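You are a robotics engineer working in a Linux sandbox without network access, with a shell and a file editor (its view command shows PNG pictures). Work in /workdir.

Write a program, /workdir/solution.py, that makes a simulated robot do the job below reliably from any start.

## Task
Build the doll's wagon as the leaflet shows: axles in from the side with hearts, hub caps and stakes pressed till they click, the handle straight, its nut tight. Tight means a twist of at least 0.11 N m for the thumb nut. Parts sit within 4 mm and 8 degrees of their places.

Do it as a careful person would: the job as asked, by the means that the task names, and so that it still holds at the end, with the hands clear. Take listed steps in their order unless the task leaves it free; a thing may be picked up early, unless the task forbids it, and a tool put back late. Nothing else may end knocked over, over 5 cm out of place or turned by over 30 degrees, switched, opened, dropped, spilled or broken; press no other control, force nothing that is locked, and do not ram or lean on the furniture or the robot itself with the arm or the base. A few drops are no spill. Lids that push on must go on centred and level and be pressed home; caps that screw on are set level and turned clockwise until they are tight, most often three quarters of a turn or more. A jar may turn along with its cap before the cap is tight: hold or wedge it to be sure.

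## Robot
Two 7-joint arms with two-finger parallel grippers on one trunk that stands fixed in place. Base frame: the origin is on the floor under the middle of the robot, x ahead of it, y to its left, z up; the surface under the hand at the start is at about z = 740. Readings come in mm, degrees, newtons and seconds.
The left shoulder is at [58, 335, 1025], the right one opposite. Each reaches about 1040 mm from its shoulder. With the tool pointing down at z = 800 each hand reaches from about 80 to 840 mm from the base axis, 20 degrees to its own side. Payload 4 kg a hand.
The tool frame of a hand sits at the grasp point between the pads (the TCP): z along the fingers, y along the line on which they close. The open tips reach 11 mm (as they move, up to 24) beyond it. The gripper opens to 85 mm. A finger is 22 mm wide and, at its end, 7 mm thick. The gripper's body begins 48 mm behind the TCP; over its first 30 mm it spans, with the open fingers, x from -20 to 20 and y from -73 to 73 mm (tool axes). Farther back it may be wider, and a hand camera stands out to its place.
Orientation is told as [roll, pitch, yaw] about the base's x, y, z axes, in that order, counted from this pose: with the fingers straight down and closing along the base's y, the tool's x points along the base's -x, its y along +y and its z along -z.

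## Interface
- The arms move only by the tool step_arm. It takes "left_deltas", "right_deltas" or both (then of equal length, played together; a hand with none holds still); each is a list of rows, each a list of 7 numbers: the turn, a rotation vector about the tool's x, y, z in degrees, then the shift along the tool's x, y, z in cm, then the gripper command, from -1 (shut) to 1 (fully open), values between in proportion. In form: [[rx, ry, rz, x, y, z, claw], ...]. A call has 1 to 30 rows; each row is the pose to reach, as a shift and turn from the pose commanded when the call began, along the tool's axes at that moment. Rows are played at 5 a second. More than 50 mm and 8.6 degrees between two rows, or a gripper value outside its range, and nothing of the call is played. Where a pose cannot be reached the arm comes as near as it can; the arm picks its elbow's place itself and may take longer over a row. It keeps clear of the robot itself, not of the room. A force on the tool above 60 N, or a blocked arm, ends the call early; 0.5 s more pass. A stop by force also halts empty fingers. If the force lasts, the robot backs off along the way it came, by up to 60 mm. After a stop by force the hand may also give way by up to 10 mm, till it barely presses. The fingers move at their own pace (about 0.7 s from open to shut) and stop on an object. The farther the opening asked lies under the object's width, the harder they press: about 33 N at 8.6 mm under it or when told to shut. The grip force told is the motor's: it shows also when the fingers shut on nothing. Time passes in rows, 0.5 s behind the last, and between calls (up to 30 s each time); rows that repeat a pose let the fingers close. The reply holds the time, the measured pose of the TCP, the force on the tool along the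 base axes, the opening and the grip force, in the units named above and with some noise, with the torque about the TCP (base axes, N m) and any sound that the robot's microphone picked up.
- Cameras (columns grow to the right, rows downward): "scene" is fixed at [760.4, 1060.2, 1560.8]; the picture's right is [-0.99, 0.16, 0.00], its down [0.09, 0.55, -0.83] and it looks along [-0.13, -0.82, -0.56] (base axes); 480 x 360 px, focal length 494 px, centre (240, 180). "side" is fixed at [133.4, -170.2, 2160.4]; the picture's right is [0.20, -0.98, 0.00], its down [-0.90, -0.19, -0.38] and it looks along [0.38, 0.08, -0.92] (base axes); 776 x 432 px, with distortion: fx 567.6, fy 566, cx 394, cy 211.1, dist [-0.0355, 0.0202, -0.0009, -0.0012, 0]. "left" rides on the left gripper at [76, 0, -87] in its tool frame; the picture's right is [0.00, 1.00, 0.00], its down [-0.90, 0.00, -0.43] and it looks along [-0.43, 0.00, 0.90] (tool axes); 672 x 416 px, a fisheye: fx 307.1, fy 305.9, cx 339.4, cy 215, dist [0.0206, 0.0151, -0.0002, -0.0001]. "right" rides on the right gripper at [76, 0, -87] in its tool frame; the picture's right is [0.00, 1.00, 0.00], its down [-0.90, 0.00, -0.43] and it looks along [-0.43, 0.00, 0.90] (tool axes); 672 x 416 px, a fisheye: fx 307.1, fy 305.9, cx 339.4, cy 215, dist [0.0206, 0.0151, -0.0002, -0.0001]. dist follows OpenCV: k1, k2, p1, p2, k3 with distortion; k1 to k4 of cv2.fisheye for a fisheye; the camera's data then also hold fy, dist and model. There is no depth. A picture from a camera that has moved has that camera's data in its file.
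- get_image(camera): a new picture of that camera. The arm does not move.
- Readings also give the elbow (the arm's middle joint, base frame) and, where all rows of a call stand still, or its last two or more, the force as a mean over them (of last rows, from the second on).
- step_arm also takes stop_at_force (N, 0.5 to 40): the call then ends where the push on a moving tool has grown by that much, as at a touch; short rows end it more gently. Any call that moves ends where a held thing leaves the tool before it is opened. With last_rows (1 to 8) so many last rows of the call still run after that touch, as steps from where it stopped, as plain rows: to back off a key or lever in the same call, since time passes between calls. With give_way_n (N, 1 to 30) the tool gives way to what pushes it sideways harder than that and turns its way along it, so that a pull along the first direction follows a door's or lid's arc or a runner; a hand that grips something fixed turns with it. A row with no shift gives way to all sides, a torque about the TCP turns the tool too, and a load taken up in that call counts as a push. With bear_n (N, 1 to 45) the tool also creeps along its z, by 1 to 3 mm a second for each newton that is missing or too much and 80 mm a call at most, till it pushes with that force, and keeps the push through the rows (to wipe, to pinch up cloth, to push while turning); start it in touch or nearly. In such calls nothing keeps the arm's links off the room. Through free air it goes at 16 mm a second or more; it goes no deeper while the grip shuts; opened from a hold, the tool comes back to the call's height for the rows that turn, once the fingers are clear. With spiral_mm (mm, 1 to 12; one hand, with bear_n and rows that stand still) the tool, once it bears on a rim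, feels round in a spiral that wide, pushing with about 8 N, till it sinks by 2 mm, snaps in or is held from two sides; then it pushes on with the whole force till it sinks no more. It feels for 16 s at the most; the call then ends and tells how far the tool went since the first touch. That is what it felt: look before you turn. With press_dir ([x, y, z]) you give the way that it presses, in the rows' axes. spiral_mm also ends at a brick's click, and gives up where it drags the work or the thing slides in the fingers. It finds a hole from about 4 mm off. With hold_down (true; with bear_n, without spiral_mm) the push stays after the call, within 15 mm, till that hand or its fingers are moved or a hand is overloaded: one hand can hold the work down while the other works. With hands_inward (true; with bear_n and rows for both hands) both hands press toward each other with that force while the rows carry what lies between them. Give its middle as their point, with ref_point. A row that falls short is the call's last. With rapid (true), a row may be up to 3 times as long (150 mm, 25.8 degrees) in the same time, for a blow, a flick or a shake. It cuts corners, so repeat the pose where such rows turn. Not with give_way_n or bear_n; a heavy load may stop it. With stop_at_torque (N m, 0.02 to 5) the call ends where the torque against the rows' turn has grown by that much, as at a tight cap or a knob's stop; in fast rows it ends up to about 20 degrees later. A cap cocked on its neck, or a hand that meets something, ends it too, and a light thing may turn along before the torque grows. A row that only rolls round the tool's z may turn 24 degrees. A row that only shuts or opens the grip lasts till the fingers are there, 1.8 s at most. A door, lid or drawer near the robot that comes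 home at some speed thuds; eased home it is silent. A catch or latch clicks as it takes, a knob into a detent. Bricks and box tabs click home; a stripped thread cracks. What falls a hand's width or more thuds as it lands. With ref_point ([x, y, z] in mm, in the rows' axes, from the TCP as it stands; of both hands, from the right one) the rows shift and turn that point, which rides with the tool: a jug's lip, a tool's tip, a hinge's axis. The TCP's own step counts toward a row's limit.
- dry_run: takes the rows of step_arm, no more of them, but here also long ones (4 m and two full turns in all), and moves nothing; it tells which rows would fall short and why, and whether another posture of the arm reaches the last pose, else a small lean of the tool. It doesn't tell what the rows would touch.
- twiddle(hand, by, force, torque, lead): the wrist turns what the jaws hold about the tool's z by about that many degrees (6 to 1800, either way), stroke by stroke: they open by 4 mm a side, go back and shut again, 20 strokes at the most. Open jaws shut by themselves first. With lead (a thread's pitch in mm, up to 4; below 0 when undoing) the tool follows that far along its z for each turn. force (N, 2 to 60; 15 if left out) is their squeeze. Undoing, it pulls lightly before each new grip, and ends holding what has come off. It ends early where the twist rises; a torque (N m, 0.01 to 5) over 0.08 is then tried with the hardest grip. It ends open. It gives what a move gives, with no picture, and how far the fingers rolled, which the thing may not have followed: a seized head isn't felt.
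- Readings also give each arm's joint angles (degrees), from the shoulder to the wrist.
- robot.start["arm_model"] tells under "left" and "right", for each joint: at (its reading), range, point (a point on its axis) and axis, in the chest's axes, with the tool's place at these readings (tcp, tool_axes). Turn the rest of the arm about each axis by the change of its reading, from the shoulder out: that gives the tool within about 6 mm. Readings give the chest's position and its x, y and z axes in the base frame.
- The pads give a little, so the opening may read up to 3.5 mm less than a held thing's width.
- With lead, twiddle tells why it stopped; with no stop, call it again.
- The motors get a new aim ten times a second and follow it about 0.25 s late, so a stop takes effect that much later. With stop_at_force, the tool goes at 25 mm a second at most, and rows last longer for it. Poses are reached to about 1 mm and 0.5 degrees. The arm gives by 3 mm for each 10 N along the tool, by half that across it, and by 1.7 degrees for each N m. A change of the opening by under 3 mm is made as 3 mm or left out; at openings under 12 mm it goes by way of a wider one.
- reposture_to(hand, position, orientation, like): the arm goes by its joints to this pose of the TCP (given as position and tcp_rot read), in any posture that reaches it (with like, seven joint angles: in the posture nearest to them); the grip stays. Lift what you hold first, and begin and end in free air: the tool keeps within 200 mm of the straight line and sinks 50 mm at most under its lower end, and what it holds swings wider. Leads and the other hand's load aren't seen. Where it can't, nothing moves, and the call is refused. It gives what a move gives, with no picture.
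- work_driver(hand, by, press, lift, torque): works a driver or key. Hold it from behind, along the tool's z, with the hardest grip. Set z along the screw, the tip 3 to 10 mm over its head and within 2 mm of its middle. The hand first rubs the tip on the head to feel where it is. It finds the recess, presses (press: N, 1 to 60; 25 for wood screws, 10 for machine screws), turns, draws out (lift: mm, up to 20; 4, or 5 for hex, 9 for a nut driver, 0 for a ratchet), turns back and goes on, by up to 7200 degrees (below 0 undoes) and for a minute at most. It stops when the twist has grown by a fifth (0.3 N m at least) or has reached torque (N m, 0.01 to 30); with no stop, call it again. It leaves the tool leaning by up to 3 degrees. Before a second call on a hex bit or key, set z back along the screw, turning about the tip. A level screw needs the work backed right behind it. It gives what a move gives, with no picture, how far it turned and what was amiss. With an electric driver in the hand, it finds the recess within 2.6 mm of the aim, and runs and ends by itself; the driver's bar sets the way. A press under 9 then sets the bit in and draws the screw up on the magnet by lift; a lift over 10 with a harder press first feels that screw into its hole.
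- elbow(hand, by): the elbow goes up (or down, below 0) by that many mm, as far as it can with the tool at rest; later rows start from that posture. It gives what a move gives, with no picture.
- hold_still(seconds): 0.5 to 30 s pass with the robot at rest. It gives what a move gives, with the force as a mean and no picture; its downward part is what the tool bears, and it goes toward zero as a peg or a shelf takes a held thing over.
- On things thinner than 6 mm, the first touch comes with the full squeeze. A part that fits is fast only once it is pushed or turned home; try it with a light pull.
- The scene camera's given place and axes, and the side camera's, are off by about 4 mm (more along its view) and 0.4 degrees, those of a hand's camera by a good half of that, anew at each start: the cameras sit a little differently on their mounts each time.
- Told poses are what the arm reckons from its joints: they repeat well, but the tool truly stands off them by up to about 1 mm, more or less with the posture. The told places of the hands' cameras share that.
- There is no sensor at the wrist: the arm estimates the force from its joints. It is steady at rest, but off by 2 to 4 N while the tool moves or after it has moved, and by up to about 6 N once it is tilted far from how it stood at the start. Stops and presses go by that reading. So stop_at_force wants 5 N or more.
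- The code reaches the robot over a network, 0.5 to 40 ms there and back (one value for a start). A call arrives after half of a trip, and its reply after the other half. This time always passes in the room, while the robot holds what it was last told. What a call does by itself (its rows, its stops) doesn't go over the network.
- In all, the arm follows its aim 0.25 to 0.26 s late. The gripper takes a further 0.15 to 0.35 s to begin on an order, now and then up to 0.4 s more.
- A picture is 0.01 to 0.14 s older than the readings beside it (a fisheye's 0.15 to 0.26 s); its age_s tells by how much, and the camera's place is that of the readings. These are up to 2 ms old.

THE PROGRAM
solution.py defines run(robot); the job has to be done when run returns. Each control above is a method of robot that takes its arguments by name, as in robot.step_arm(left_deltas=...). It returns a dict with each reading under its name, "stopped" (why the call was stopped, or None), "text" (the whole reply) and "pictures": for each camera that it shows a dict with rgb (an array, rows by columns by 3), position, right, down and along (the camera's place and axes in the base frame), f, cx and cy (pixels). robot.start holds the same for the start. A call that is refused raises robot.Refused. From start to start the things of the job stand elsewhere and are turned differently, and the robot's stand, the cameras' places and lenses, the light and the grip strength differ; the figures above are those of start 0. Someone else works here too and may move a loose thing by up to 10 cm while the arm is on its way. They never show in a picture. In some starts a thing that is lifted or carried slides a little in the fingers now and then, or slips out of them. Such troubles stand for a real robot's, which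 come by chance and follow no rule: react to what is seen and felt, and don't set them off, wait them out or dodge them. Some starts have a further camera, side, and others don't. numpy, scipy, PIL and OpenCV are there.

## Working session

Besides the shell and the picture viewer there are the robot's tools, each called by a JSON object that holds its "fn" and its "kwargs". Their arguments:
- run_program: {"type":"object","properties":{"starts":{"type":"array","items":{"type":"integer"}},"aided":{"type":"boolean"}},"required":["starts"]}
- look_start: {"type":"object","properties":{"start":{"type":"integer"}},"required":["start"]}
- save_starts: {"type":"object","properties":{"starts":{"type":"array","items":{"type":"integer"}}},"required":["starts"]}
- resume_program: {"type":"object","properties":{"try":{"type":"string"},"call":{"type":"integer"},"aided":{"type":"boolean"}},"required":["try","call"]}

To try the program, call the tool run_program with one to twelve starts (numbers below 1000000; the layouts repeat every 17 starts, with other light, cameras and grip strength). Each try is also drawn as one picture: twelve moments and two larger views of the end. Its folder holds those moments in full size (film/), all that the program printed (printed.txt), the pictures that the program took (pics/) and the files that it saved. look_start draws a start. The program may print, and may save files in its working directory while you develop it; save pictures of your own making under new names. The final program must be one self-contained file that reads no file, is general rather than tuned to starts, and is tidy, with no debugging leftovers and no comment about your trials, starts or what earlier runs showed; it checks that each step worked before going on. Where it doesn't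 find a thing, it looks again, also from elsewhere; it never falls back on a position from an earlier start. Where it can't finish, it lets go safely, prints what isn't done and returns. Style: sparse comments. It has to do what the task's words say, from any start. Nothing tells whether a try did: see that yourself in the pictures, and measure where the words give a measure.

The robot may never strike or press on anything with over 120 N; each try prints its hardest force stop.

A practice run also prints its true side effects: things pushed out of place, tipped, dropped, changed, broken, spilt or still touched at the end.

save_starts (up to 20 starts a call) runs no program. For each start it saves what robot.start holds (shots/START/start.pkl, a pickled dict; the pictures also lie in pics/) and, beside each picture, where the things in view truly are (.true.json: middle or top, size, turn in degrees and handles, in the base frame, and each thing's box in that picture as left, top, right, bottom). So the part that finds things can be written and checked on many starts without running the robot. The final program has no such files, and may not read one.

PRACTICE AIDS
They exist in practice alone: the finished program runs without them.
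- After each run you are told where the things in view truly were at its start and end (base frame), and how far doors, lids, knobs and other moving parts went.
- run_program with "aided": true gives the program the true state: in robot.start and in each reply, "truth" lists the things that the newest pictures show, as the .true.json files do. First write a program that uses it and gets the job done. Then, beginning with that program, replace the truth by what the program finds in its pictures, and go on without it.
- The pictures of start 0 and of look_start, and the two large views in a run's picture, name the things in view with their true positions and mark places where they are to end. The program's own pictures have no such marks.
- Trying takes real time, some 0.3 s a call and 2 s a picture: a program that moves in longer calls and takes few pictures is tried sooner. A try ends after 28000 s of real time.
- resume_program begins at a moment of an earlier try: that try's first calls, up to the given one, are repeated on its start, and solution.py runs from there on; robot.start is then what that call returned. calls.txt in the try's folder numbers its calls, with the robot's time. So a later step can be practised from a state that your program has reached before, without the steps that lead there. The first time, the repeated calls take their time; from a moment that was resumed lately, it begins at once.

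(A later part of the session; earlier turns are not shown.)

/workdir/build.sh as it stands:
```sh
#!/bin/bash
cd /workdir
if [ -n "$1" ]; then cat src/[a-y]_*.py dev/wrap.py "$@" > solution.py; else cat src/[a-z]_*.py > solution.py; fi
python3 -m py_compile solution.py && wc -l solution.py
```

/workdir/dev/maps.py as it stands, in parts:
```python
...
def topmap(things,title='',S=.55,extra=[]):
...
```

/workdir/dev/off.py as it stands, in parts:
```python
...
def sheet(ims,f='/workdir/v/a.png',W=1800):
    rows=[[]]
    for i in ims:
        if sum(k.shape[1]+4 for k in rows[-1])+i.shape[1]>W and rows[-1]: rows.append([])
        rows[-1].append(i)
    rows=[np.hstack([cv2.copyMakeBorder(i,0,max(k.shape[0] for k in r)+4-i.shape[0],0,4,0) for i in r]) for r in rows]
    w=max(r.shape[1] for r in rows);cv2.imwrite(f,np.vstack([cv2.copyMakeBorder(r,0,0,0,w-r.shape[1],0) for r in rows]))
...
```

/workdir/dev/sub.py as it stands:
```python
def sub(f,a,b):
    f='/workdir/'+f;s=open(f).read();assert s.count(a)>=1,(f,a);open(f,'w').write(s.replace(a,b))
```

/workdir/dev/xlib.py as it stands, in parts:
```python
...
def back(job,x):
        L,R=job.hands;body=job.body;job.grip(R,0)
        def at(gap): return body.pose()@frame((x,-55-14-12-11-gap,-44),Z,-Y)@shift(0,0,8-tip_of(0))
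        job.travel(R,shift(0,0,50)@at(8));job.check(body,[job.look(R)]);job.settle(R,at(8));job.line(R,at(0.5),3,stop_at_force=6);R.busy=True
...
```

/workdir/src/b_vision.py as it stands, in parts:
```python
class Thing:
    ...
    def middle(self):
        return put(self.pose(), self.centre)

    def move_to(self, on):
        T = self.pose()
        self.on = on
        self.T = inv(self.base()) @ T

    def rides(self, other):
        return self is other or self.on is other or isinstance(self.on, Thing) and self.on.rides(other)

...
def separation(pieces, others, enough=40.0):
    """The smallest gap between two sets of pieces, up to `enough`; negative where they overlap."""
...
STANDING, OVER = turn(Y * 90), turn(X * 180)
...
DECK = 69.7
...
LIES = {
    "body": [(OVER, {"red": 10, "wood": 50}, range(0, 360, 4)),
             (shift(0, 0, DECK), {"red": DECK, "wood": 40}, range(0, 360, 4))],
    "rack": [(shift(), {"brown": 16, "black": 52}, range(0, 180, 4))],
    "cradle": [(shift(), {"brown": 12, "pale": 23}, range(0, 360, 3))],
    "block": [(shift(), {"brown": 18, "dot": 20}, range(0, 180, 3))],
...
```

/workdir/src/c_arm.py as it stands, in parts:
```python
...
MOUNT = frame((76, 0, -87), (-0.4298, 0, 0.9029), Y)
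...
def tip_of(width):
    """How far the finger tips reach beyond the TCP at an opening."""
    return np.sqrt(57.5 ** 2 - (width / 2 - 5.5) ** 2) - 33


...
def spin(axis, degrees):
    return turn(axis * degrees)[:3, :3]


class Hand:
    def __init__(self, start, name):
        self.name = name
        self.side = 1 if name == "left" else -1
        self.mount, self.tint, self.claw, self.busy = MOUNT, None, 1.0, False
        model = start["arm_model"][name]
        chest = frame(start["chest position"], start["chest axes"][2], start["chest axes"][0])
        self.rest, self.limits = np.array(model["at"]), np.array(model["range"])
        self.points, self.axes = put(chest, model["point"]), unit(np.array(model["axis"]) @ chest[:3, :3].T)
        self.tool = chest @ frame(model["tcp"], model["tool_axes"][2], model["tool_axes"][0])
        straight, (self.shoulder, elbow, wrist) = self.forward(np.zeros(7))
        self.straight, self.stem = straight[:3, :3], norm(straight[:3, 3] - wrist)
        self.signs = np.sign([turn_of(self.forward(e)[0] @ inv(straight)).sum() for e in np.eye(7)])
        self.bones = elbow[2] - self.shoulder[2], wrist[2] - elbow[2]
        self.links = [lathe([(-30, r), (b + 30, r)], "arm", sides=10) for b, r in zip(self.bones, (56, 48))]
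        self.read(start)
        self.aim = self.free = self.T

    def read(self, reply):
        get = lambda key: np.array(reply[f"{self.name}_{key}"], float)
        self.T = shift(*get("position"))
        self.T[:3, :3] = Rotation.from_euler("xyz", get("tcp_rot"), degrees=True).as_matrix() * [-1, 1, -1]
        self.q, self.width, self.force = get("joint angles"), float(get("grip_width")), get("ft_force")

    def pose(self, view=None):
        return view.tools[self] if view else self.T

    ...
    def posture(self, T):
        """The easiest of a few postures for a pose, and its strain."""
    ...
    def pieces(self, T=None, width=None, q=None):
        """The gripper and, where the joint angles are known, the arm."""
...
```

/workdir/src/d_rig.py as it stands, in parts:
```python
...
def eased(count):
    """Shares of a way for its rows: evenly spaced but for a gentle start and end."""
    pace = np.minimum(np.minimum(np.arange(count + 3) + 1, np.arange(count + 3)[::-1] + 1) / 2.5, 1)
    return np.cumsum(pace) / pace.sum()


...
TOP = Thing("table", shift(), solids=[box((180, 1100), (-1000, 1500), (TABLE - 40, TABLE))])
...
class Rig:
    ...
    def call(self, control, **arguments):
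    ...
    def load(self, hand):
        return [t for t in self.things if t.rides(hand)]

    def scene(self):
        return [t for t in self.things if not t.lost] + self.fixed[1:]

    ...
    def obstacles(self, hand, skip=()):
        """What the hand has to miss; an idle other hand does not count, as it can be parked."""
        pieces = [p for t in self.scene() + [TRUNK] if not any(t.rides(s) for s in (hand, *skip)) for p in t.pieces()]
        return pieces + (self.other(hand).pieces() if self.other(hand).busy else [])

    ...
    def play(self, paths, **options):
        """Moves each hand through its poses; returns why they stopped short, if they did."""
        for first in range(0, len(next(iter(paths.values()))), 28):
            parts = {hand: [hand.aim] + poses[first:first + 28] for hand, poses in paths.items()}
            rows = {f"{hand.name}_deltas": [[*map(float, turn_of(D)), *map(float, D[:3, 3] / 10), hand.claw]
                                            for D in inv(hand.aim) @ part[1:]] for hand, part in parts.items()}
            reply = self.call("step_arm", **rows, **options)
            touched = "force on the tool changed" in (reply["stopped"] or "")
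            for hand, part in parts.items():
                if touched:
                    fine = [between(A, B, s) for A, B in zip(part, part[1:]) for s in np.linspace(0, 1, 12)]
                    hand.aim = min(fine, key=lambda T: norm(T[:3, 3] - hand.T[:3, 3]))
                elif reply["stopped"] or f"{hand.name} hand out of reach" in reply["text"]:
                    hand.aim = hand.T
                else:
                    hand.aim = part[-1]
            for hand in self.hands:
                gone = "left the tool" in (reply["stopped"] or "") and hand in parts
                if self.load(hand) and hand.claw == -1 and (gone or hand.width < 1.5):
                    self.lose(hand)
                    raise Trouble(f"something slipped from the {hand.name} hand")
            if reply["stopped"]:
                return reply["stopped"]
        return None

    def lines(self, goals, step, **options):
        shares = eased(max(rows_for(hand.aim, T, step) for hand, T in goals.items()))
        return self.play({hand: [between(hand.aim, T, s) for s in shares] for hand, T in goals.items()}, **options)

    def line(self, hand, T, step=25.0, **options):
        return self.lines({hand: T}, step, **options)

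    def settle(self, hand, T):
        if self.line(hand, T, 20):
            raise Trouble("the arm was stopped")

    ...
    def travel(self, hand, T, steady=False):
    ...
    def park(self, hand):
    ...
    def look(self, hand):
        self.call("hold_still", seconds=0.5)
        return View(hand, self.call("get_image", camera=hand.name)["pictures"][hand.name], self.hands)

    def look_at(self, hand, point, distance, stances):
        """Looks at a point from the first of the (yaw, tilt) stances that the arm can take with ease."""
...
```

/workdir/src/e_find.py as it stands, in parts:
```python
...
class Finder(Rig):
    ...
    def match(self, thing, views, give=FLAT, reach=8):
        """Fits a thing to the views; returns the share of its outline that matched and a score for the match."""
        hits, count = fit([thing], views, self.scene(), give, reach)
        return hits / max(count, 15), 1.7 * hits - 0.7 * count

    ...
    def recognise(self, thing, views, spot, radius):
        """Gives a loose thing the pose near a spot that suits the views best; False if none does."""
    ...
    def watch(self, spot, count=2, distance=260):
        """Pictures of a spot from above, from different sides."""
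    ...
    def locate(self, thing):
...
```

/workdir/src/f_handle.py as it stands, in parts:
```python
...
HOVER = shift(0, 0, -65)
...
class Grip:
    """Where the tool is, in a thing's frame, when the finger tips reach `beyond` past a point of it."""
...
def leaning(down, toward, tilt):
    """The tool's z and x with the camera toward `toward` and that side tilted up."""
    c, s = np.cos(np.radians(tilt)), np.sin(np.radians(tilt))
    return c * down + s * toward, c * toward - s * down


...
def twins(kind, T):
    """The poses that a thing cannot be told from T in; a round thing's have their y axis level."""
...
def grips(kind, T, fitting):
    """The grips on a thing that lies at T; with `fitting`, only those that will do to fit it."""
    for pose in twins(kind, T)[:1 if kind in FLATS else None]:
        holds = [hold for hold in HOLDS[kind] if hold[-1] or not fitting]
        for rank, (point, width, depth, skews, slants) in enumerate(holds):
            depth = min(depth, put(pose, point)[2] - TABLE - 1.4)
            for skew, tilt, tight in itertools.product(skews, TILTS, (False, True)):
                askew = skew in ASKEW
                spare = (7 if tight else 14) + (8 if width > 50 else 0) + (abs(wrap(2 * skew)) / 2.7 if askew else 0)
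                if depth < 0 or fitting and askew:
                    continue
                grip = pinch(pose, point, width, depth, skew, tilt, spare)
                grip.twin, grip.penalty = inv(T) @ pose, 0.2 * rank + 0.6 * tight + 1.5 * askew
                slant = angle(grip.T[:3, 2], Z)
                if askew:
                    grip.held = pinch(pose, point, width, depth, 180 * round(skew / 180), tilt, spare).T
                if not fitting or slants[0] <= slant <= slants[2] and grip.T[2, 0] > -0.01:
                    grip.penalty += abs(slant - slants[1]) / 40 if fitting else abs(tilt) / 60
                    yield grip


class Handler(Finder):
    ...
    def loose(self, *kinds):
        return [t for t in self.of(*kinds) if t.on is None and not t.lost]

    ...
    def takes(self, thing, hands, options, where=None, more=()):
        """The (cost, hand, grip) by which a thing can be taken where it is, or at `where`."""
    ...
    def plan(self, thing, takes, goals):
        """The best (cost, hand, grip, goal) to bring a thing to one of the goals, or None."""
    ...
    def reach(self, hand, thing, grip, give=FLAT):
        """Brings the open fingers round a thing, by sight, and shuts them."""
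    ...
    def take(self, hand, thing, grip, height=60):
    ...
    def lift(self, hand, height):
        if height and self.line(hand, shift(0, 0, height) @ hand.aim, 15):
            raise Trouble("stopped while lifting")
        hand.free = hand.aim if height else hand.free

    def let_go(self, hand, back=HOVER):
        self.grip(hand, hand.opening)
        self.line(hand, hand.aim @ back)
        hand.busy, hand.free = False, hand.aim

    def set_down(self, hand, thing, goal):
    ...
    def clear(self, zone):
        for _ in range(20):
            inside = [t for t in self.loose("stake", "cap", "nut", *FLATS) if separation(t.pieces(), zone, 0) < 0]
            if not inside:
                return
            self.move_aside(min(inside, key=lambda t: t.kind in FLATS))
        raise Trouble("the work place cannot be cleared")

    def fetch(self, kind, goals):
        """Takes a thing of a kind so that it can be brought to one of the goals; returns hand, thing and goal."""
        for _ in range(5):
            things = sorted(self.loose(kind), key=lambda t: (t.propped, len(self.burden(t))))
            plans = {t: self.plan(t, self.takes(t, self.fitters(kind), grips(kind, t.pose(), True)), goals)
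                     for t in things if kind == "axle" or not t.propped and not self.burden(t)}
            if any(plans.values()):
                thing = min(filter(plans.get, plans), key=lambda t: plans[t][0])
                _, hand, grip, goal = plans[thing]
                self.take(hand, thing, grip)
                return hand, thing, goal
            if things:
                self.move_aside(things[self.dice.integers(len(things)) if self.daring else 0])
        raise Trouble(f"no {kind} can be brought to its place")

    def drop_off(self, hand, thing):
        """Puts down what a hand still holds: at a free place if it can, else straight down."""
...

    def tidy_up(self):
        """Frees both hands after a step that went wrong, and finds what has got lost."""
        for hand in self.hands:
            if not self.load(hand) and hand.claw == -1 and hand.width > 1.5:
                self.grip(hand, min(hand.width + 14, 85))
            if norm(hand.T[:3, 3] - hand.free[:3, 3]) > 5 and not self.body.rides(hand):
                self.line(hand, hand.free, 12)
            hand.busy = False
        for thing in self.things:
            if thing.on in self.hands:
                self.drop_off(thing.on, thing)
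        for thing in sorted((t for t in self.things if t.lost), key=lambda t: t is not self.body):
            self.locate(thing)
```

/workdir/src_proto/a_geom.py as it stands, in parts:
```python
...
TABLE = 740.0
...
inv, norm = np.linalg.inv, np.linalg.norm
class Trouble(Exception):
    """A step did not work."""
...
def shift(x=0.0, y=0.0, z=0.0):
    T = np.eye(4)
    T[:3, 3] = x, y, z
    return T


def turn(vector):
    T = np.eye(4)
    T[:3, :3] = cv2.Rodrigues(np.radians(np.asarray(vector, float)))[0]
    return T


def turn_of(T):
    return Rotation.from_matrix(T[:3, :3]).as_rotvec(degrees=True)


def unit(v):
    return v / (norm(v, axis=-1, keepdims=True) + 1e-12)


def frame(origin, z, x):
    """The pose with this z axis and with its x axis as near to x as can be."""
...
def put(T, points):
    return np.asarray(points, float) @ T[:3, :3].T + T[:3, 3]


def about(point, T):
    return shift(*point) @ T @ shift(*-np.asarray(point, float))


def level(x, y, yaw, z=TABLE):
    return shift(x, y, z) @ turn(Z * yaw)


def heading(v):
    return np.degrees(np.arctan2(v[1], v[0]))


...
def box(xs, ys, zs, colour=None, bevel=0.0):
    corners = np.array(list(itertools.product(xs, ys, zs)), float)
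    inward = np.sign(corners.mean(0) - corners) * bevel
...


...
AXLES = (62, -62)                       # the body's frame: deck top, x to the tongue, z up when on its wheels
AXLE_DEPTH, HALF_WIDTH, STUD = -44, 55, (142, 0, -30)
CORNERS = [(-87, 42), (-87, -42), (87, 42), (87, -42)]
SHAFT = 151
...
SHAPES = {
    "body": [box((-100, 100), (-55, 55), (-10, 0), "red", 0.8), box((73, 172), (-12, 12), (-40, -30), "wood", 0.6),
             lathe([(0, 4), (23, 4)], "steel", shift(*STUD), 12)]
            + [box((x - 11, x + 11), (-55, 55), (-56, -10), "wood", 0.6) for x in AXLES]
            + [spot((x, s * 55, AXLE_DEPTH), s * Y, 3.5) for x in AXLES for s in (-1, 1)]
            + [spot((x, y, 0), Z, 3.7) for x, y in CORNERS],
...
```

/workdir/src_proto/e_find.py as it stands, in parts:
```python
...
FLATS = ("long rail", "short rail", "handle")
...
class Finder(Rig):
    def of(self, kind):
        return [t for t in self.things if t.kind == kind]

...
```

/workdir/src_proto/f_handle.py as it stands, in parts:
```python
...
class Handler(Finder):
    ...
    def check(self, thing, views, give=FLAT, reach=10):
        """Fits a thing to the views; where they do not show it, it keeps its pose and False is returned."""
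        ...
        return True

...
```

```bash
cd /workdir && python3 - <<'E'
exec(open('dev/sub.py').read())
sub('src/d_rig.py','''gone = "left the tool" in (reply["stopped"] or "") and hand in parts''','''gone = f"({hand.name} hand): the held thing left" in (reply["stopped"] or "")''')
sub('src/c_arm.py',"self.mount, self.tint, self.claw, self.busy = MOUNT, None, 1.0, False","self.mount, self.tint, self.claw, self.opening, self.busy = MOUNT, None, 1.0, 85.0, False")
sub('src/f_handle.py',"if not fitting or slants[0] <= slant <= slants[2] and grip.T[2, 0] > -0.01:","if not fitting or slants[0] <= slant <= slants[2]:")
E
cat > src/g_build.py <<'E'


# ---------------------------------------------------------------- building

HEART_SIDE, FAR_SIDE = -HALF_WIDTH, HALF_WIDTH
SEATED, HOME = -6.5, -9.0
RAILS = [("long rail", shift(0, y, 12)) for y in (-42, 42)] + [
    ("short rail", shift(x, 0, 22) @ turn(Z * 90)) for x in (-87, 87)]
TIGHT = 0.17
TAPS = [np.zeros(3)] + [r * spin(Z, a)[0] for r, first in ((1, 0), (2, 30)) for a in range(first, 360, 60)]

CARRY = [Grip((-62, 0, -56), Z, s * Y, 22, 30, 20) for s in (1, -1)]
TONGUE = Grip((158, 0, -35), *leaning(Z, -X, 60), 24, 12, 20)
CROSSBAR = Grip((94, 0, 4.5), *leaning(-Z, -X, 40), 48, 9, 16)
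UPRIGHT = shift(7, 0, -DECK) @ OVER     # the body after it is turned over, in its frame before that


def bore(x, y, way=1):
    """The pose of something on the line of an axle that points to the far side, or with way -1 back."""
    return frame((x, y, AXLE_DEPTH), way * Y, -Z)


def bolster(x):
    return Grip((x, 28, -56), *leaning(Z, Y, -30), 22, 18, 20)


def buffer(x, y, camera):
    """The tool with its shut fingers across the line of an axle."""
    return frame((x, y, AXLE_DEPTH), Z, camera * Y) @ shift(0, 0, 8 - tip_of(0))


# For each stage of the upturned body: its best place, the room it needs, and poses the left and right hand must take.
FOOT = [box((-112, 112), (-67, 67), (-60, 0)), box((100, 182), (-22, 22), (-60, 0))]
STAGES = {
    "axles": ((490, -150, 0),
              FOOT + [box((-95, 95), (-165, -55), (-75, -13)), box((-85, 85), (-245, -55), (-110, -28))],
              [buffer(x, -92, 1) for x in AXLES], [bolster(x).T for x in AXLES]),
    "wheels": ((490, -150, 180), FOOT + [box((-105, 105), (-125, 140), (-75, -11))],
               [buffer(x, 62, -1) for x in AXLES], [buffer(x, -92, -1) for x in AXLES]),
    "upright": ((480, -160, 90), [box((-130, 262), (-95, 95), (-70, 0))],
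                [TONGUE.T, UPRIGHT @ shift(*STUD) @ CROSSBAR.T, frame((94, 42, -125), Z, X)],
                [frame((149, 0, -70), Z, -X), frame((-80, 42, -125), Z, -X)]),
}


class Builder(Handler):
    """The steps of the leaflet."""

    def __init__(self, robot):
        super().__init__(robot)
        self.places, self.fast, self.overview, self.inspected = {}, set(), None, False

    def choose_places(self):
        """Picks for each stage a place within easy reach from which few parts have to be moved."""
        fixed = [p for t in self.of("rack", "cradle", "block", "wheel", "axle") + self.fixed for p in t.pieces()]
        staying = self.loose("stake", "cap", "nut", *FLATS)
        for name, ((x, y, yaw), room, *poses) in STAGES.items():
            options = []
            for dx, dy, turned in itertools.product(range(-60, 61, 20), range(-140, 101, 20), range(-20, 21, 10)):
                P = level(x + dx, y + dy, yaw + turned) @ OVER
                zone = [(s, P) for s in room]
                if separation(fixed, zone, 0) >= 0:
                    inside = [t for t in staying if separation(t.pieces(), zone, 0) < 0]
                    options.append((np.hypot(dx, dy) / 80 + abs(turned) / 30 + 0.5 * len(inside), P, inside))
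            best = np.inf,
            for cost, P, inside in sorted(options, key=lambda option: option[0]):
                if cost < best[0]:
                    cost += sum(self.cost(h, P @ T, 40, fixed) for h, some in zip(self.hands, poses) for T in some)
                    best = min(best, (cost, P, inside), key=lambda option: option[0])
            if best[0] == np.inf:
                raise Trouble("there is no room to work")
            self.places[name], self.zones[name] = best[1], [(s, best[1]) for s in room]
            staying = [t for t in staying if t not in best[2]]

    def upright(self):
        return self.body.pose()[2, 2] > 0.9

    def stage(self, name):
        """Clears the place of a stage and brings the body there."""
        body = self.body
        if self.upright():
            self.zones = {name: [(s, body.pose() @ inv(UPRIGHT)) for s in STAGES["upright"][1]]}
            return self.clear(self.zones[name])
        self.zones = {key: self.zones[key] for key in itertools.dropwhile(name.__ne__, self.zones)}
        self.clear(self.zones[name])
        away = inv(self.places[name]) @ body.pose()
        if norm(away[:3, 3]) > 12 or norm(turn_of(away)) > 6 or body.propped:
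            choice = self.plan(body, self.takes(body, self.hands, CARRY), [self.places[name]])
            if choice is None:
                raise Trouble("the body cannot be carried")
            _, hand, grip, goal = choice
            self.take(hand, body, grip)
            self.set_down(hand, body, goal)

    def see_body(self, hand):
        """Measures where the body stands, from well above."""
        body, before = self.body, self.body.middle()
        stances = [(hand.side * yaw, tilt) for tilt in (0, 15) for yaw in (90, 60, 120, 30)]
        self.overview = self.look_at(hand, before + Z * 20, 250, stances)
        if self.overview is None:
            raise Trouble("the wagon cannot be looked at")
        if not self.check(body, [self.overview], least=0.7) or norm(body.middle() - before) > 3:
            body.lost = not self.recognise(body, [self.overview], before, 50)
        if body.lost or norm(body.middle() - before) > 25:
            raise Trouble("the wagon is not where it was")

    def in_hand(self, thing, views):
        """Measures how a thing sits in the fingers, since it may have slid."""
        before = thing.T
        if not self.check(thing, views, (2, 0.4, 2, 0.7, 4, 0.7), least=0.45) or norm((thing.T - before)[:3, 3]) > 2:
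            if not self.check(thing, views, (8, 0.4, 8, 0.7, 15, 0.7), 24, 0.45):
                raise Trouble(f"the {thing.kind} sits askew in the fingers")

    def present(self, hand, thing, place, more=()):
        """Brings a held thing to a place in the body's frame and measures both again from there."""
        self.travel(hand, self.body.pose() @ place @ inv(thing.T), steady=thing.kind == "axle")
        hand.busy = True
        views, before = [self.look(hand), *more], self.body.T
        if not self.check(self.body, views, least=0.3) or norm((self.body.T - before)[:3, 3]) > 7:
            self.body.T, self.body.lost = before, True
            raise Trouble("the wagon is not where it was")
        self.body.T = before
        self.check(self.body, [*views, self.overview], (3, 3, 0, 0, 0, 2), 5, 0.3)
        self.in_hand(thing, views)

    def insert(self, hand, thing, goal, way, start, slack, spread=2.0):
        """Slides a held thing `start` mm along `way` to its goal; where it butts, it tries round about."""
        across = frame((0, 0, 0), way, np.roll(way, 1) + 0.1)
        for tap in TAPS:
            T = shift(*put(across, tap * spread)) @ goal @ inv(thing.T)
            self.settle(hand, shift(*-way * start) @ T)
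            self.line(hand, T, 1.5 if start < 20 else 2.5, stop_at_force=5)
            if (T - hand.T)[:3, 3] @ way < slack:
                return
            self.line(hand, shift(*-way * (start + 4)) @ T, 8)
        raise Trouble(f"the {thing.kind} does not go in")

    def release(self, hand, thing, place, back=HOVER):
        thing.on, thing.T = self.body, place
        self.let_go(hand, back)
        self.confirm(thing, [self.look(hand)])

    def sits(self, thing, views):
        place = thing.T
        seen = self.check(thing, views, (3, 3, 3, 4, 4, 4), 8, 0.45) and norm(put(thing.T - place, thing.centre)) < 5
        thing.T = place
        return seen

    def confirm(self, thing, views):
        """Makes sure that a fitted part is at its place: if it is not seen there, that it lies nowhere else."""
        place = thing.T
        if self.sits(thing, views) or self.sits(thing, self.watch(thing.middle(), distance=220)):
            return
        expected = thing.middle()
        thing.move_to(None)
        try:
            self.locate(thing)
            astray = norm(thing.middle() - expected) > 5
        except Trouble:
            astray = False
        if astray:
            self.fast.discard(thing)
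            raise Trouble(f"the {thing.kind} is not at its place")
        thing.on, thing.T, thing.lost = self.body, place, False

    def part(self, kind, place):
        """The part that is fitted at a place of the body, or None."""
        return next((t for t in self.of(kind) if t.on is self.body and norm((t.T - place)[:3, 3]) < 15), None)

    def press(self, ways, most):
        """Pushes on with these hands, each its way, till something clicks."""
        clicks = self.clicks
        for _ in range(0, most, 2):
            if self.lines({hand: shift(*2 * way) @ hand.aim for hand, way in ways.items()}, 2) or self.clicks > clicks:
                break
        return self.clicks > clicks

    def wheel_on_axle(self):
        """An axle in the left hand with a wheel on it, speared in the rack unless one is on it already."""
        left = self.left
        around = self.obstacles(left, self.of("axle"))
        spears = []
        for wheel, s in itertools.product(self.loose("wheel"), (1, -1)):
            way = s * unit(wheel.pose()[:3, 2] * [1, 1, 0])
            goal = frame(wheel.middle() + 21 * way, way, Z)
            path = [(solid, goal @ shift(0, 0, -40)) for solid in SHAPES["axle"]]
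            if abs(wheel.pose()[2, 2]) < 0.3 and separation(path, around, 4) >= 4:
                spears.append((goal, wheel))
        for axle, wheel in itertools.product(self.loose("axle"), self.loose("wheel")):
            x, y, z = put(inv(axle.pose()), wheel.middle())
            if np.hypot(x, y) < 9 and -SHAFT < z < 0:
                wheel.on, wheel.T = axle, shift(0, 0, z)
        laden = [t for t in self.loose("axle") if len(self.load(t)) > 1]
        if laden:
            _, axle, _ = self.fetch("axle", [self.body.pose() @ shift(0, 0, -60) @ bore(0, -70)], laden)
            return axle, next(t for t in self.things if t.on is axle)
        _, axle, goal = self.fetch("axle", [goal for goal, _ in spears])
        wheel = next(wheel for T, wheel in spears if T is goal)
        self.travel(left, shift(0, 0, 45) @ goal @ shift(0, 0, -43) @ inv(axle.T))
        view, before = self.look(left), wheel.middle()
        wheel.lost = not self.check(wheel, [view], (5, 5, 0.1, 1, 1, 5))
        if wheel.lost:
            raise Trouble("the wheel is not where it was")
        self.in_hand(axle, [view])
        self.insert(left, axle, shift(*wheel.middle() - before) @ goal, goal[:3, 2], 34, 14, 3)
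        wheel.on, wheel.T = axle, shift(0, 0, -21)
        self.settle(left, shift(0, 0, 25) @ left.aim @ turn(Y * 6))
        self.lift(left, 70)
        return axle, wheel

    def fit_axle(self, x):
        left, right, body = *self.hands, self.body
        self.stage("axles")
        axle, wheel = self.wheel_on_axle()
        held = inv(axle.T)[2, 3] + 10
        self.travel(left, body.pose() @ shift(0, 0, -110) @ bore(x, -75) @ inv(axle.T) @ turn(Y * 5), steady=True)
        left.busy = True
        for by in (33, -36):
            self.settle(left, left.aim @ turn(Y * by))
        self.see_body(right)
        self.grip(right, 55)
        self.travel(right, body.pose() @ bolster(x).T @ HOVER)
        right.busy = True
        self.travel(left, body.pose() @ shift(0, 0, -40) @ bore(x, HEART_SIDE - 15) @ inv(axle.T), steady=True)
        views, seen = [self.look(left), self.look(right)], []
        for z in range(-SHAFT + 7, 0, 8):
            wheel.T = shift(0, 0, z)
            seen.append((self.match(wheel, views, (1, 1, 5, 3, 3, 0))[::-1], z))
        (_, share), z = max(seen)
        wheel.T = shift(0, 0, z)
        if share < 0.4:
            wheel.move_to(None)
            wheel.lost = True
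            raise Trouble("the wheel is not on the axle")
        self.in_hand(axle, views)

        self.reach(right, body, bolster(x))
        right.opening = 50
        self.check(body, [self.look(left)], (3, 3, 0, 0, 0, 2), 8, 0.3)
        way, depth = body.pose()[:3, 1], -held - 28
        self.insert(left, axle, body.pose() @ bore(x, HEART_SIDE + 18), way, 22, 8)
        self.line(left, shift(*way * (depth - 18)) @ left.aim, 5, stop_at_force=8)
        axle.move_to(body)
        wheel.move_to(body)
        self.let_go(left)
        axle.T, wheel.T = bore(x, HEART_SIDE - 14 + SHAFT), bore(x, HEART_SIDE - 7) @ shift(-1.5)
        self.push_home(left, x, SHAFT - 14 - depth)
        self.lift(left, 60)
        left.busy = False
        self.let_go(right)
        self.see_body(right)
        self.confirm(wheel, [self.overview])

    def push_home(self, hand, x, out=0.0):
        """Pushes an axle that stands out by so much home with the shut fingers, which stay behind its head."""
        def behind(gap):
            return self.body.pose() @ buffer(x, HEART_SIDE - 37 - gap, hand.side)

        self.grip(hand, 0)
        self.travel(hand, shift(0, 0, 50) @ behind(out + 20))
        hand.busy = True
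        self.settle(hand, behind(out + 20))
        for gap, pace, force in ((6, 5, 9), (0.5, 2, 6)):
            self.line(hand, behind(gap), pace, stop_at_force=force)
        if norm((hand.T - behind(0))[:3, 3]) > 6:
            raise Trouble("the axle does not slide home")

    def slip_on(self, kind, x, y, start, slack):
        """Puts a wheel or a cap on the far end of an axle, which the right hand backs."""
        left, right = self.hands
        self.stage("wheels")
        places = [bore(x, y, -1) @ turn(Z * a) for a in (0, 180)]
        goals = [self.body.pose() @ place for place in places]
        _, thing, goal = self.fetch(kind, goals)
        place = places[goal is goals[1]]
        self.see_body(right)
        self.push_home(right, x)
        self.present(left, thing, shift(0, start + 20, -22) @ place)
        self.insert(left, thing, self.body.pose() @ place, -self.body.pose()[:3, 1], start, slack)
        return thing

    def fit_wheel(self, x):
        wheel = self.slip_on("wheel", x, FAR_SIDE + 8, 31, 12)
        self.release(self.left, wheel, bore(x, FAR_SIDE + 8, -1) @ shift(-1.5))
        self.lift(self.right, 60)

    def fit_cap(self, x):
        left, right, body = *self.hands, self.body
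        cap = self.part("cap", bore(x, FAR_SIDE + 15))
        if cap:
            self.see_body(right)
            self.push_home(right, x)
        else:
            cap = self.slip_on("cap", x, FAR_SIDE + 14, 17, 5.5)
            self.release(left, cap, bore(x, FAR_SIDE + 16, -1))
        self.grip(left, 0)
        outside, way = body.pose() @ buffer(x, FAR_SIDE + 51, -1), body.pose()[:3, 1]
        self.travel(left, shift(0, 0, 50) @ outside)
        self.settle(left, outside)
        self.line(left, shift(*-way * 8) @ outside, 3, stop_at_force=6)
        starts = {left: shift(*way * 7) @ left.aim, right: shift(*-way * 7) @ right.aim}
        self.lines({left: shift(*-way * 6) @ left.aim, right: shift(*way * 6) @ right.aim}, 2)
        clicked = self.press({left: -way, right: way}, 20)
        self.lines(starts, 3)
        self.lines({hand: shift(0, 0, 60) @ hand.aim for hand in starts}, 20)
        for hand in starts:
            hand.busy, hand.free = False, hand.aim
        if not clicked:
            self.see_body(left)
            self.confirm(cap, [self.overview])
            raise Trouble("the hub cap did not click")
        self.fast.add(cap)

    def turn_over(self):
        """Stands the wagon on its rear end by the tongue, turns it about and lets it down on its wheels."""
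        left, body = self.left, self.body
        self.stage("upright")
        self.take(left, body, TONGUE, height=0)
        start, tool = body.pose(), inv(body.T)
        ahead, point = unit(start[:3, 0] * [1, 1, 0]), np.array([158, 0, -35])
        axis, pivot = np.cross(ahead, Z), put(start, point)
        hull = np.vstack([put(inv(start) @ T, s.corners) for t in self.load(body) for s, T in t.pieces()])

        def tipped(degrees, gap=0.0, spun=True):
            P = shift(*-ahead * 110 * spun) @ about(pivot, turn(Z * 180 * spun) @ turn(axis * degrees)) @ start
            return shift(0, 0, TABLE + gap - put(P, hull)[:, 2].min()) @ P

        if self.play({left: [tipped(68 * s, 1.5, False) @ tool for s in eased(18)]}):
            raise Trouble("the wagon could not be raised")
        self.lift(left, 40)
        self.travel(left, tipped(68, 40) @ tool, steady=True)
        self.settle(left, tipped(90, 30) @ tool)
        self.line(left, tipped(90, 8) @ tool, 10, stop_at_force=10)
        self.line(left, tipped(90, -1) @ tool, 2, stop_at_force=6)
        self.play({left: [shift(*ahead * 258 * np.sin(np.radians(25 * s))) @ tipped(90 + 25 * s) @ tool
                          for s in eased(8)]}, stop_at_force=15)
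        T, hinge = left.aim, put(left.aim @ body.T, point)
        self.play({left: [shift(0, 0, put(tipped(115 + 65 * s), point)[2] - hinge[2])
                          @ about(hinge, turn(axis * 10 * s)) @ T for s in eased(24)]})
        body.on, body.T = None, start @ UPRIGHT
        self.let_go(left)
        self.locate(body)
        if not self.upright():
            raise Trouble("the wagon did not come down on its wheels")

    def fetch_for(self, kind, places):
        """Clears the space round the wagon and takes a part for one of these places on it."""
        self.stage("upright")
        goals = [self.body.pose() @ place for place in places]
        hand, thing, goal = self.fetch(kind, goals)
        return hand, thing, next(place for place, T in zip(places, goals) if T is goal)

    def seat_stake(self, corner):
        hand, stake, place = self.fetch_for("stake", twins("stake", frame((*corner, HOME), -Z, X)))
        other, body = self.other(hand), self.body
        self.see_body(other)
        T = body.pose() @ shift(0, 0, 40) @ place @ inv(stake.T)
        if separation(hand.pieces(T, 30, hand.posture(T)[0]), other.pieces(), 40) < 40:
            self.park(other)
        self.travel(hand, T)
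        hand.busy = True
        stances = [(heading(T[:3, 2]) + a, tilt) for tilt in (-20, 0, 15) for a in (90, -90, 60, -60, 120, -120)]
        side = self.look_at(other, put(body.pose(), (*corner, 10)), 200, stances)
        self.present(hand, stake, shift(0, 0, 40) @ place, [side] if side else [])
        self.insert(hand, stake, body.pose() @ place, -Z, 13, 5, 1.8)
        self.release(hand, stake, shift(0, 0, SEATED - HOME) @ place)

    def press_stakes(self, y):
        """Presses the front and the rear stake of a side home, each hand keeping the wagon down for the other."""
        self.stage("upright")
        self.see_body(self.right)
        pair = sorted((self.part("stake", shift(x, y, HOME)) for x in (-87, 87)), key=lambda t: -t.middle()[1])
        for stake in pair:
            self.confirm(stake, [self.overview])
        tops, overs = [put(t.pose(), (0, 0, -48)) for t in pair], {}
        for hand, top in zip(self.hands, tops):
            self.grip(hand, 0)
            outward, around = unit(top - np.mean(tops, 0)), self.obstacles(hand, pair)
            poses = [frame(top + Z * (tip_of(0) + 5), -Z, spin(Z, a) @ outward) for a in (0, -30, 30, -60, 60, -90, 90)]
            overs[hand] = min(poses, key=lambda T: round(self.cost(hand, T, 0, around), 1))
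            self.travel(hand, shift(0, 0, 30) @ overs[hand])
            hand.busy = True
        self.lines(overs, 15)
        clicks = self.clicks
        self.lines({hand: shift(0, 0, -12) @ T for hand, T in overs.items()}, 2)
        for hand, stake in zip(self.hands, pair):
            if stake not in self.fast and self.press({hand: -Z}, 22):
                self.fast.add(stake)
            self.line(hand, shift(0, 0, -12) @ overs[hand], 4)
        if self.clicks - clicks > 1:
            self.fast.update(pair)
        self.lines({hand: shift(0, 0, 3) @ T for hand, T in overs.items()}, 3)
        self.lines({hand: shift(0, 0, 50) @ T for hand, T in overs.items()}, 20)
        for hand, stake in zip(self.hands, pair):
            hand.busy, hand.free = False, hand.aim
            stake.T = shift(0, 0, HOME - stake.T[2, 3]) @ stake.T
        if not self.fast.issuperset(pair):
            raise Trouble("a stake did not click")

    def fit_rail(self, kind, place):
        hand, rail, place = self.fetch_for(kind, twins(kind, place))
        self.see_body(self.other(hand))
        self.present(hand, rail, shift(0, 0, 60 - place[2, 3]) @ place)
        self.insert(hand, rail, shift(0, 0, -0.5) @ self.body.pose() @ place, -Z, 43.5 - place[2, 3], 7)
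        self.release(hand, rail, place)

    def fit_handle(self):
        left, right, body = *self.hands, self.body
        _, handle, place = self.fetch_for("handle", [shift(*STUD)])
        self.see_body(right)
        self.grip(right, 0)
        deck = body.pose() @ frame((-50, 0, tip_of(0)), -Z, -X)
        self.travel(right, shift(0, 0, 55) @ deck)
        right.busy = True
        self.settle(right, shift(0, 0, 4) @ deck)
        self.line(right, shift(0, 0, -7) @ deck, 2)
        self.present(left, handle, shift(0, 0, 45) @ place)
        T = body.pose() @ place @ inv(handle.T)
        self.settle(left, shift(0, 0, 26) @ T)
        self.line(left, shift(0, 0, 14) @ T, 1.5, stop_at_force=5)
        if (left.T - T)[2, 3] > 16.5:
            self.play({left: [left.aim] * 3}, bear_n=8, spiral_mm=4)
            left.aim = left.T
        self.line(left, shift(0, 0, (T - left.aim)[2, 3] - 0.5) @ left.aim, 2.5, stop_at_force=6)
        if (left.T - T)[2, 3] > 5:
            raise Trouble("the handle does not go on its stud")
        handle.on, handle.T = body, place
        self.let_go(left)
        self.lift(right, 60)
        right.busy = False
        self.see_handle(right)

    def see_handle(self, hand):
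        """Measures how the handle hangs on its stud."""
        handle = self.part("handle", shift(*STUD))
        self.see_body(hand)
        before = handle.T
        for droop, swing in itertools.product((8, 0), (0, -12, 12)):
            handle.T = shift(*STUD) @ shift(0, 0, droop / 4) @ turn(Z * swing) @ turn(Y * droop)
            if self.check(handle, [self.overview], (1, 1, 2, 2, 6, 10), 12, 0.6) and norm(handle.T[:2, 3] - STUD[:2]) < 4:
                return handle
        handle.T = before
        self.confirm(handle, [self.overview])
        return handle

    def hold_handle(self):
        """The left hand takes the handle by its crossbar and holds it level and straight."""
        left, handle = self.left, self.see_handle(self.left)
        self.reach(left, handle, CROSSBAR, (2, 2, 3, 2, 10, 10))
        left.busy, left.opening, handle.T = True, CROSSBAR.opening, shift(*STUD)
        self.line(left, handle.pose() @ CROSSBAR.T, 3)

    def fit_nut(self):
        left, right, body = *self.hands, self.body
        nut = self.part("nut", shift(*STUD) @ shift(0, 0, 12))
        if nut:
            self.hold_handle()
        else:
            _, nut, place = self.fetch_for("nut", [shift(*STUD) @ shift(0, 0, 16)])
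            self.hold_handle()
            self.present(right, nut, shift(0, 0, 40) @ place)
            T = body.pose() @ place @ inv(nut.T)
            self.settle(right, shift(0, 0, 10) @ T)
            self.line(right, T, 1.5, stop_at_force=6)
            self.play({right: [shift(*2.5 * np.sin(np.pi * s) * spin(Z, 1080 * s)[0]) @ right.aim
                               for s in np.linspace(0, 1, 28)]})
            nut.on, nut.T = body, place
        self.screw(nut)
        self.let_go(right)
        self.let_go(left)

    def screw(self, nut):
        """Turns the nut in strokes short enough to keep the fingers off the front rail, till it is tight."""
        right = self.right
        self.grip(right, 36)
        for stroke in range(60):
            T = self.body.pose() @ frame(put(nut.T, (0, 0, 7 + tip_of(24))), -Z, -X) @ turn(Z * -35)
            if norm((T - right.T)[:3, 3]) > 20:
                self.travel(right, T @ HOVER)
            self.line(right, T, 25)
            if stroke == 3 and not self.sits(nut, [self.look(self.left), self.look(right)]):
                self.let_go(right)
                self.let_go(self.left)
                self.confirm(nut, [self.look(self.left)])
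                raise Trouble("the nut was not seen on its stud")
            reply = self.call("twiddle", hand="right", by=70, lead=1.25, torque=TIGHT)
            right.aim, right.claw, right.opening = right.T, 36 / 42.5 - 1, 38
            if "torque asked for" in (reply["stopped"] or ""):
                nut.T = shift(0, 0, STUD[2] + 9 - nut.T[2, 3]) @ nut.T
                self.fast.add(nut)
                return
            nut.T = shift(0, 0, -0.24 * (nut.T[2, 3] > STUD[2] + 9)) @ nut.T
        raise Trouble("the nut does not get tight")

    def inspect(self):
        views = []
        for hand in self.hands:
            self.see_body(hand)
            views.append(self.overview)
        for thing in [t for t in self.things if t.on is self.body and t.kind != "axle"]:
            self.confirm(thing, views)
        self.inspected = True

    def steps(self):
        """The steps that are still to do, in the leaflet's order, as (name, method, arguments)."""
        ends, sides = dict(zip(AXLES, ("front", "rear"))), {42: "left", -42: "right"}
        for x, end in ends.items():
            if not self.part("axle", bore(x, HEART_SIDE - 14 + SHAFT)):
                yield f"{end} axle", self.fit_axle, x
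        for x, end in ends.items():
            if not self.part("wheel", bore(x, FAR_SIDE + 7)):
                yield f"second {end} wheel", self.fit_wheel, x
        for x, end in ends.items():
            if self.part("cap", bore(x, FAR_SIDE + 15)) not in self.fast:
                yield f"{end} hub cap", self.fit_cap, x
        if not self.upright():
            yield "turning the wagon over", self.turn_over
        for x, y in CORNERS:
            if not self.part("stake", shift(x, y, HOME)):
                yield f"{'front' if x > 0 else 'rear'} {sides[y]} stake", self.seat_stake, (x, y)
        for y, side in sides.items():
            if any(self.part("stake", shift(x, y, HOME)) not in self.fast for x in (-87, 87)):
                yield f"pressing the {side} stakes", self.press_stakes, y
        for name, (kind, place) in zip(("right", "left", "rear", "front"), RAILS):
            if not self.part(kind, place):
                yield f"{name} rail", self.fit_rail, kind, place
        if not self.part("handle", shift(*STUD)):
            yield "handle", self.fit_handle
        if self.part("nut", shift(*STUD) @ shift(0, 0, 12)) not in self.fast:
            yield "thumb nut", self.fit_nut
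        if not self.inspected:
            yield "last check", self.inspect

    def build(self):
        failures = {}
        for name, step, *arguments in iter(lambda: next(self.steps(), None), None):
            self.daring = 0.6 * failures.get(name, 0)
            try:
                step(*arguments)
                for hand in self.hands:
                    hand.busy = False
            except Trouble as trouble:
                while trouble:
                    print(f"{name}: {trouble}")
                    failures[name] = failures.get(name, 0) + 1
                    if failures[name] > 7:
                        return
                    trouble = self.attempt(self.tidy_up)

    @staticmethod
    def attempt(action, *arguments):
        """Does something; returns the trouble it ran into, if any."""
        try:
            action(*arguments)
        except Trouble as trouble:
            return trouble
        return None
E
python3 - <<'E'
exec(open('/workdir/dev/sub.py').read())
f='/workdir/src/f_handle.py'
sub(f,"    def fetch(self, kind, goals):","    def fetch(self, kind, goals, among=None):")
sub(f,"sorted(self.loose(kind), key=lambda t: (t.propped","sorted(among or self.loose(kind), key=lambda t: (t.propped")
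E
cat > src/z_run.py <<'E'


def run(robot):
    job = Builder(robot)
    trouble = job.attempt(job.survey) and job.attempt(job.survey) or job.attempt(job.choose_places)
    if trouble:
        print(f"Nothing is done: {trouble}.")
    else:
        job.build()
        job.attempt(job.free_hands)
        undone = [name for name, *_ in job.steps()]
        print(f"Not done: {', '.join(undone)}." if undone else "The wagon is built.")
    for hand in job.hands:
        job.attempt(job.park, hand)
E
python3 - <<'E'
exec(open('/workdir/dev/sub.py').read())
f='/workdir/src/f_handle.py'
sub(f,'''    def tidy_up(self):
        """Frees both hands after a step that went wrong, and finds what has got lost."""
''','''    def free_hands(self):
''')
sub(f,'''                self.drop_off(thing.on, thing)
''','''                self.drop_off(thing.on, thing)

    def tidy_up(self):
        """Frees both hands after a step that went wrong, and finds what has got lost."""
        self.free_hands()
''')
E
./build.sh
```

```text
1843 solution.pyTraceback (most recent call last):
  File "<stdin>", line 3, in <module>
  File "<string>", line 2, in sub
FileNotFoundError: [Errno 2] No such file or directory: '/workdir//workdir/src/f_handle.py'
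Traceback (most recent call last):
  File "<stdin>", line 3, in <module>
  File "<string>", line 2, in sub
FileNotFoundError: [Errno 2] No such file or directory: '/workdir//workdir/src/f_handle.py'
```

```bash
cd /workdir && python3 - <<'E'
exec(open('dev/sub.py').read())
f='src/f_handle.py'
sub(f,"    def fetch(self, kind, goals):","    def fetch(self, kind, goals, among=None):")
sub(f,"sorted(self.loose(kind), key=lambda t: (t.propped","sorted(among or self.loose(kind), key=lambda t: (t.propped")
sub(f,'''    def tidy_up(self):
        """Frees both hands after a step that went wrong, and finds what has got lost."""
''','''    def free_hands(self):
''')
sub(f,'''                self.drop_off(thing.on, thing)
''','''                self.drop_off(thing.on, thing)

    def tidy_up(self):
        """Frees both hands after a step that went wrong, and finds what has got lost."""
        self.free_hands()
''')
E
cat > dev/mock.py <<'E'
exec(open('/workdir/dev/maps.py').read().split("if __name__")[0])
import traceback
class Mock(Builder):
    def __init__(s,path,seed=0):
        j=load(path);s.__dict__.update(j.__dict__)
        s.clicks=0;s.zones={};s.daring=0.;s.dice=np.random.default_rng(1);s.places={};s.fast=set();s.overview=None;s.inspected=False
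        s.middle=s.of('block')[0].T[1,3];s.t=0;s.expect={};s.notes=[];s.stroke=0;s.step='';s.relays=0;s.target=None;s.ims=[]
        for t in s.things: t.lost=t.propped=False
        for h in s.hands: h.free=h.aim;h.opening=85.
        flats=[p for t in s.of(*FLATS) for p in t.pieces()]
        rng=np.random.default_rng(seed)
        if seed:
            for t in s.of(*FLATS,'cap','nut','stake'):
                for _ in range(50):
                    T=t.T;t.T=shift(*rng.normal(0,35,2),0)@about(t.middle(),turn(Z*rng.uniform(0,360)))@T
                    p=t.middle()
                    if 340<p[0]<890 and norm(p[:2]-[58,0])<940 and separation(t.pieces(),[p for o in s.scene() if o is not t for p in o.pieces()],8)>=8: break
                    t.T=T
            flats=[p for t in s.of(*FLATS) for p in t.pieces()]
        for t in s.of('stake'):
            p=t.middle();T=level(p[0],p[1],heading(t.T[:3,2]))@LIES['stake'][0][0]
            if separation([(x,T) for x in t.solids],flats,0)<-2: t.propped=True
            else: t.T=T
    def note(s,*a):
        m=s.step+': '+' '.join(map(str,a))
        if m not in s.notes: s.notes.append(m)
    def call(s,control,**k):
        r={'stopped':None,'text':''};s.t+=.55
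        if control=='twiddle':
            s.stroke+=1;s.t+=4
            if s.stroke>5: r['stopped']='torque asked for';s.t+=27*6
        if control=='reposture_to':
            h=getattr(s,k['hand']);h.q=np.array(k['like']);s.note('reposture')
        if control=='step_arm':
            for h in s.hands:
                rows=k.get(h.name+'_deltas')
                if not rows: continue
                s.t+=.2*len(rows)
                w=(rows[0][6]+1)*42.5
                if w>0: s.expect[h]=0 if h.claw>-1 and h.width<w-1 and s.target is None else s.expect.get(h,0)
                h.width=w if w>0 else s.expect.get(h,0)
                prev=np.eye(4)
                for i,row in enumerate(rows):
                    D=shift(*np.array(row[3:6])*10)@turn(row[:3]);T=h.aim@D;E=inv(prev)@D;prev=D
                    if norm(E[:3,3])>50 or norm(turn_of(E))>8.6 and not (norm(turn_of(E)[:2])<.1 and norm(turn_of(E))<24): s.note('ROW TOO LONG',round(norm(E[:3,3])),round(norm(turn_of(E)),1))
                    if i==len(rows)-1 or i%4==3 and not s.travelling:
                        q,st=h.posture(T)
                        if q is None or st>1.15: s.note('STRAIN',h.name,round(st,1),T[:3,3].round(-1),None if q is None else q.round(-1))
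                        if q is not None:
                            if abs(q[6]-h.q[6])>250 and not s.travelling: s.note('WRAP',h.name)
                            h.q=q
                        if not s.travelling:
                            P=h.pieces(T,h.width,h.q)
                            for o in s.scene()+[TOP]:
                                if not o.rides(h) and o is not s.target:
                                    g=separation(P,o.pieces(),0)
                                    if g<-1.5 and not(s.step.startswith(('press','handle')) and o.kind in('stake','body')) and not(o.kind in('cap','axle') and h.width==0): s.note('HIT',h.name,o.kind,round(g))
                            g=separation(P,s.other(h).pieces(),8)
                            if g<8: s.note('HANDS',round(g))
                h.T=T
        return r
    travelling=False
    def travel(s,*a,**k):
        was,s.travelling=s.travelling,True
        try: super().travel(*a,**k)
        finally: s.travelling=was
    def reach(s,h,t,g,*a):
        s.expect[h]=g.width;s.target=t;super().reach(h,t,g,*a)
    def let_go(s,h,*a):
        super().let_go(h,*a);s.expect[h]=0
    def look(s,h): s.t+=.6;return 'view'
    def match(s,t,v,give=None,*a):
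        return 1.,100-(abs(t.T[2,3]+69) if t.kind=='wheel' and t.on and t.on is not s.body else 0)
    def recognise(s,*a): return True
    def press(s,ways,most): s.clicks+=1;s.t+=6;return True
    def move_aside(s,t):
        s.relays+=1;super().move_aside(t)
    def steps(s):
        for x in super().steps():
            if s.step!=x[0] and x[0] in('second front wheel','rear left stake','last check'): s.ims.append(topmap(s.things+s.fixed[1:],s.name+' '+x[0]))
            s.step=x[0];yield x
if __name__=='__main__':
    ims=[]
    for a in sys.argv[1:]:
        n,_,seed=a.partition('.')
        job=Mock(glob.glob(f'/workdir/runs/03[67]_start{n}/mark_survey.pkl')[0],int(seed or 0));t0=time.time();job.name=a
        print('=====',a)
        try:
            job.choose_places();print({k:(*map(int,P[:2,3].round()),round(heading(P[:3,0]))) for k,P in job.places.items()})
            job.build()
        except Exception: print(traceback.format_exc()[-900:])
        print('\n'.join(job.notes[:14]));print(a,'left',len(list(job.steps())),'relays',job.relays,'sim',round(job.t),'cpu',round(time.time()-t0));ims+=job.ims[:2];sys.stdout.flush()
    if ims: sheet(ims,W=1900)
E
./build.sh && OMP_NUM_THREADS=1 timeout 550 python3 dev/mock.py 0
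```

```text
1846 solution.py
===== 0
{'axles': (490, -150, 0), 'wheels': (490, -150, 180), 'upright': (480, -160, 80)}
front axle: no clear way
front hub cap: no cap can be brought to its place
front hub cap: no cap can be brought to its place
front hub cap: no cap can be brought to its place
front hub cap: no clear way
front hub cap: no clear way
front hub cap: no cap can be brought to its place
front hub cap: no cap can be brought to its place
front hub cap: no clear way
front axle: reposture
front axle: HIT left table -2
front axle: HIT left wheel -7
rear axle: reposture
rear axle: HIT left wheel -6
0 left 16 relays 35 sim 1294 cpu 234
```

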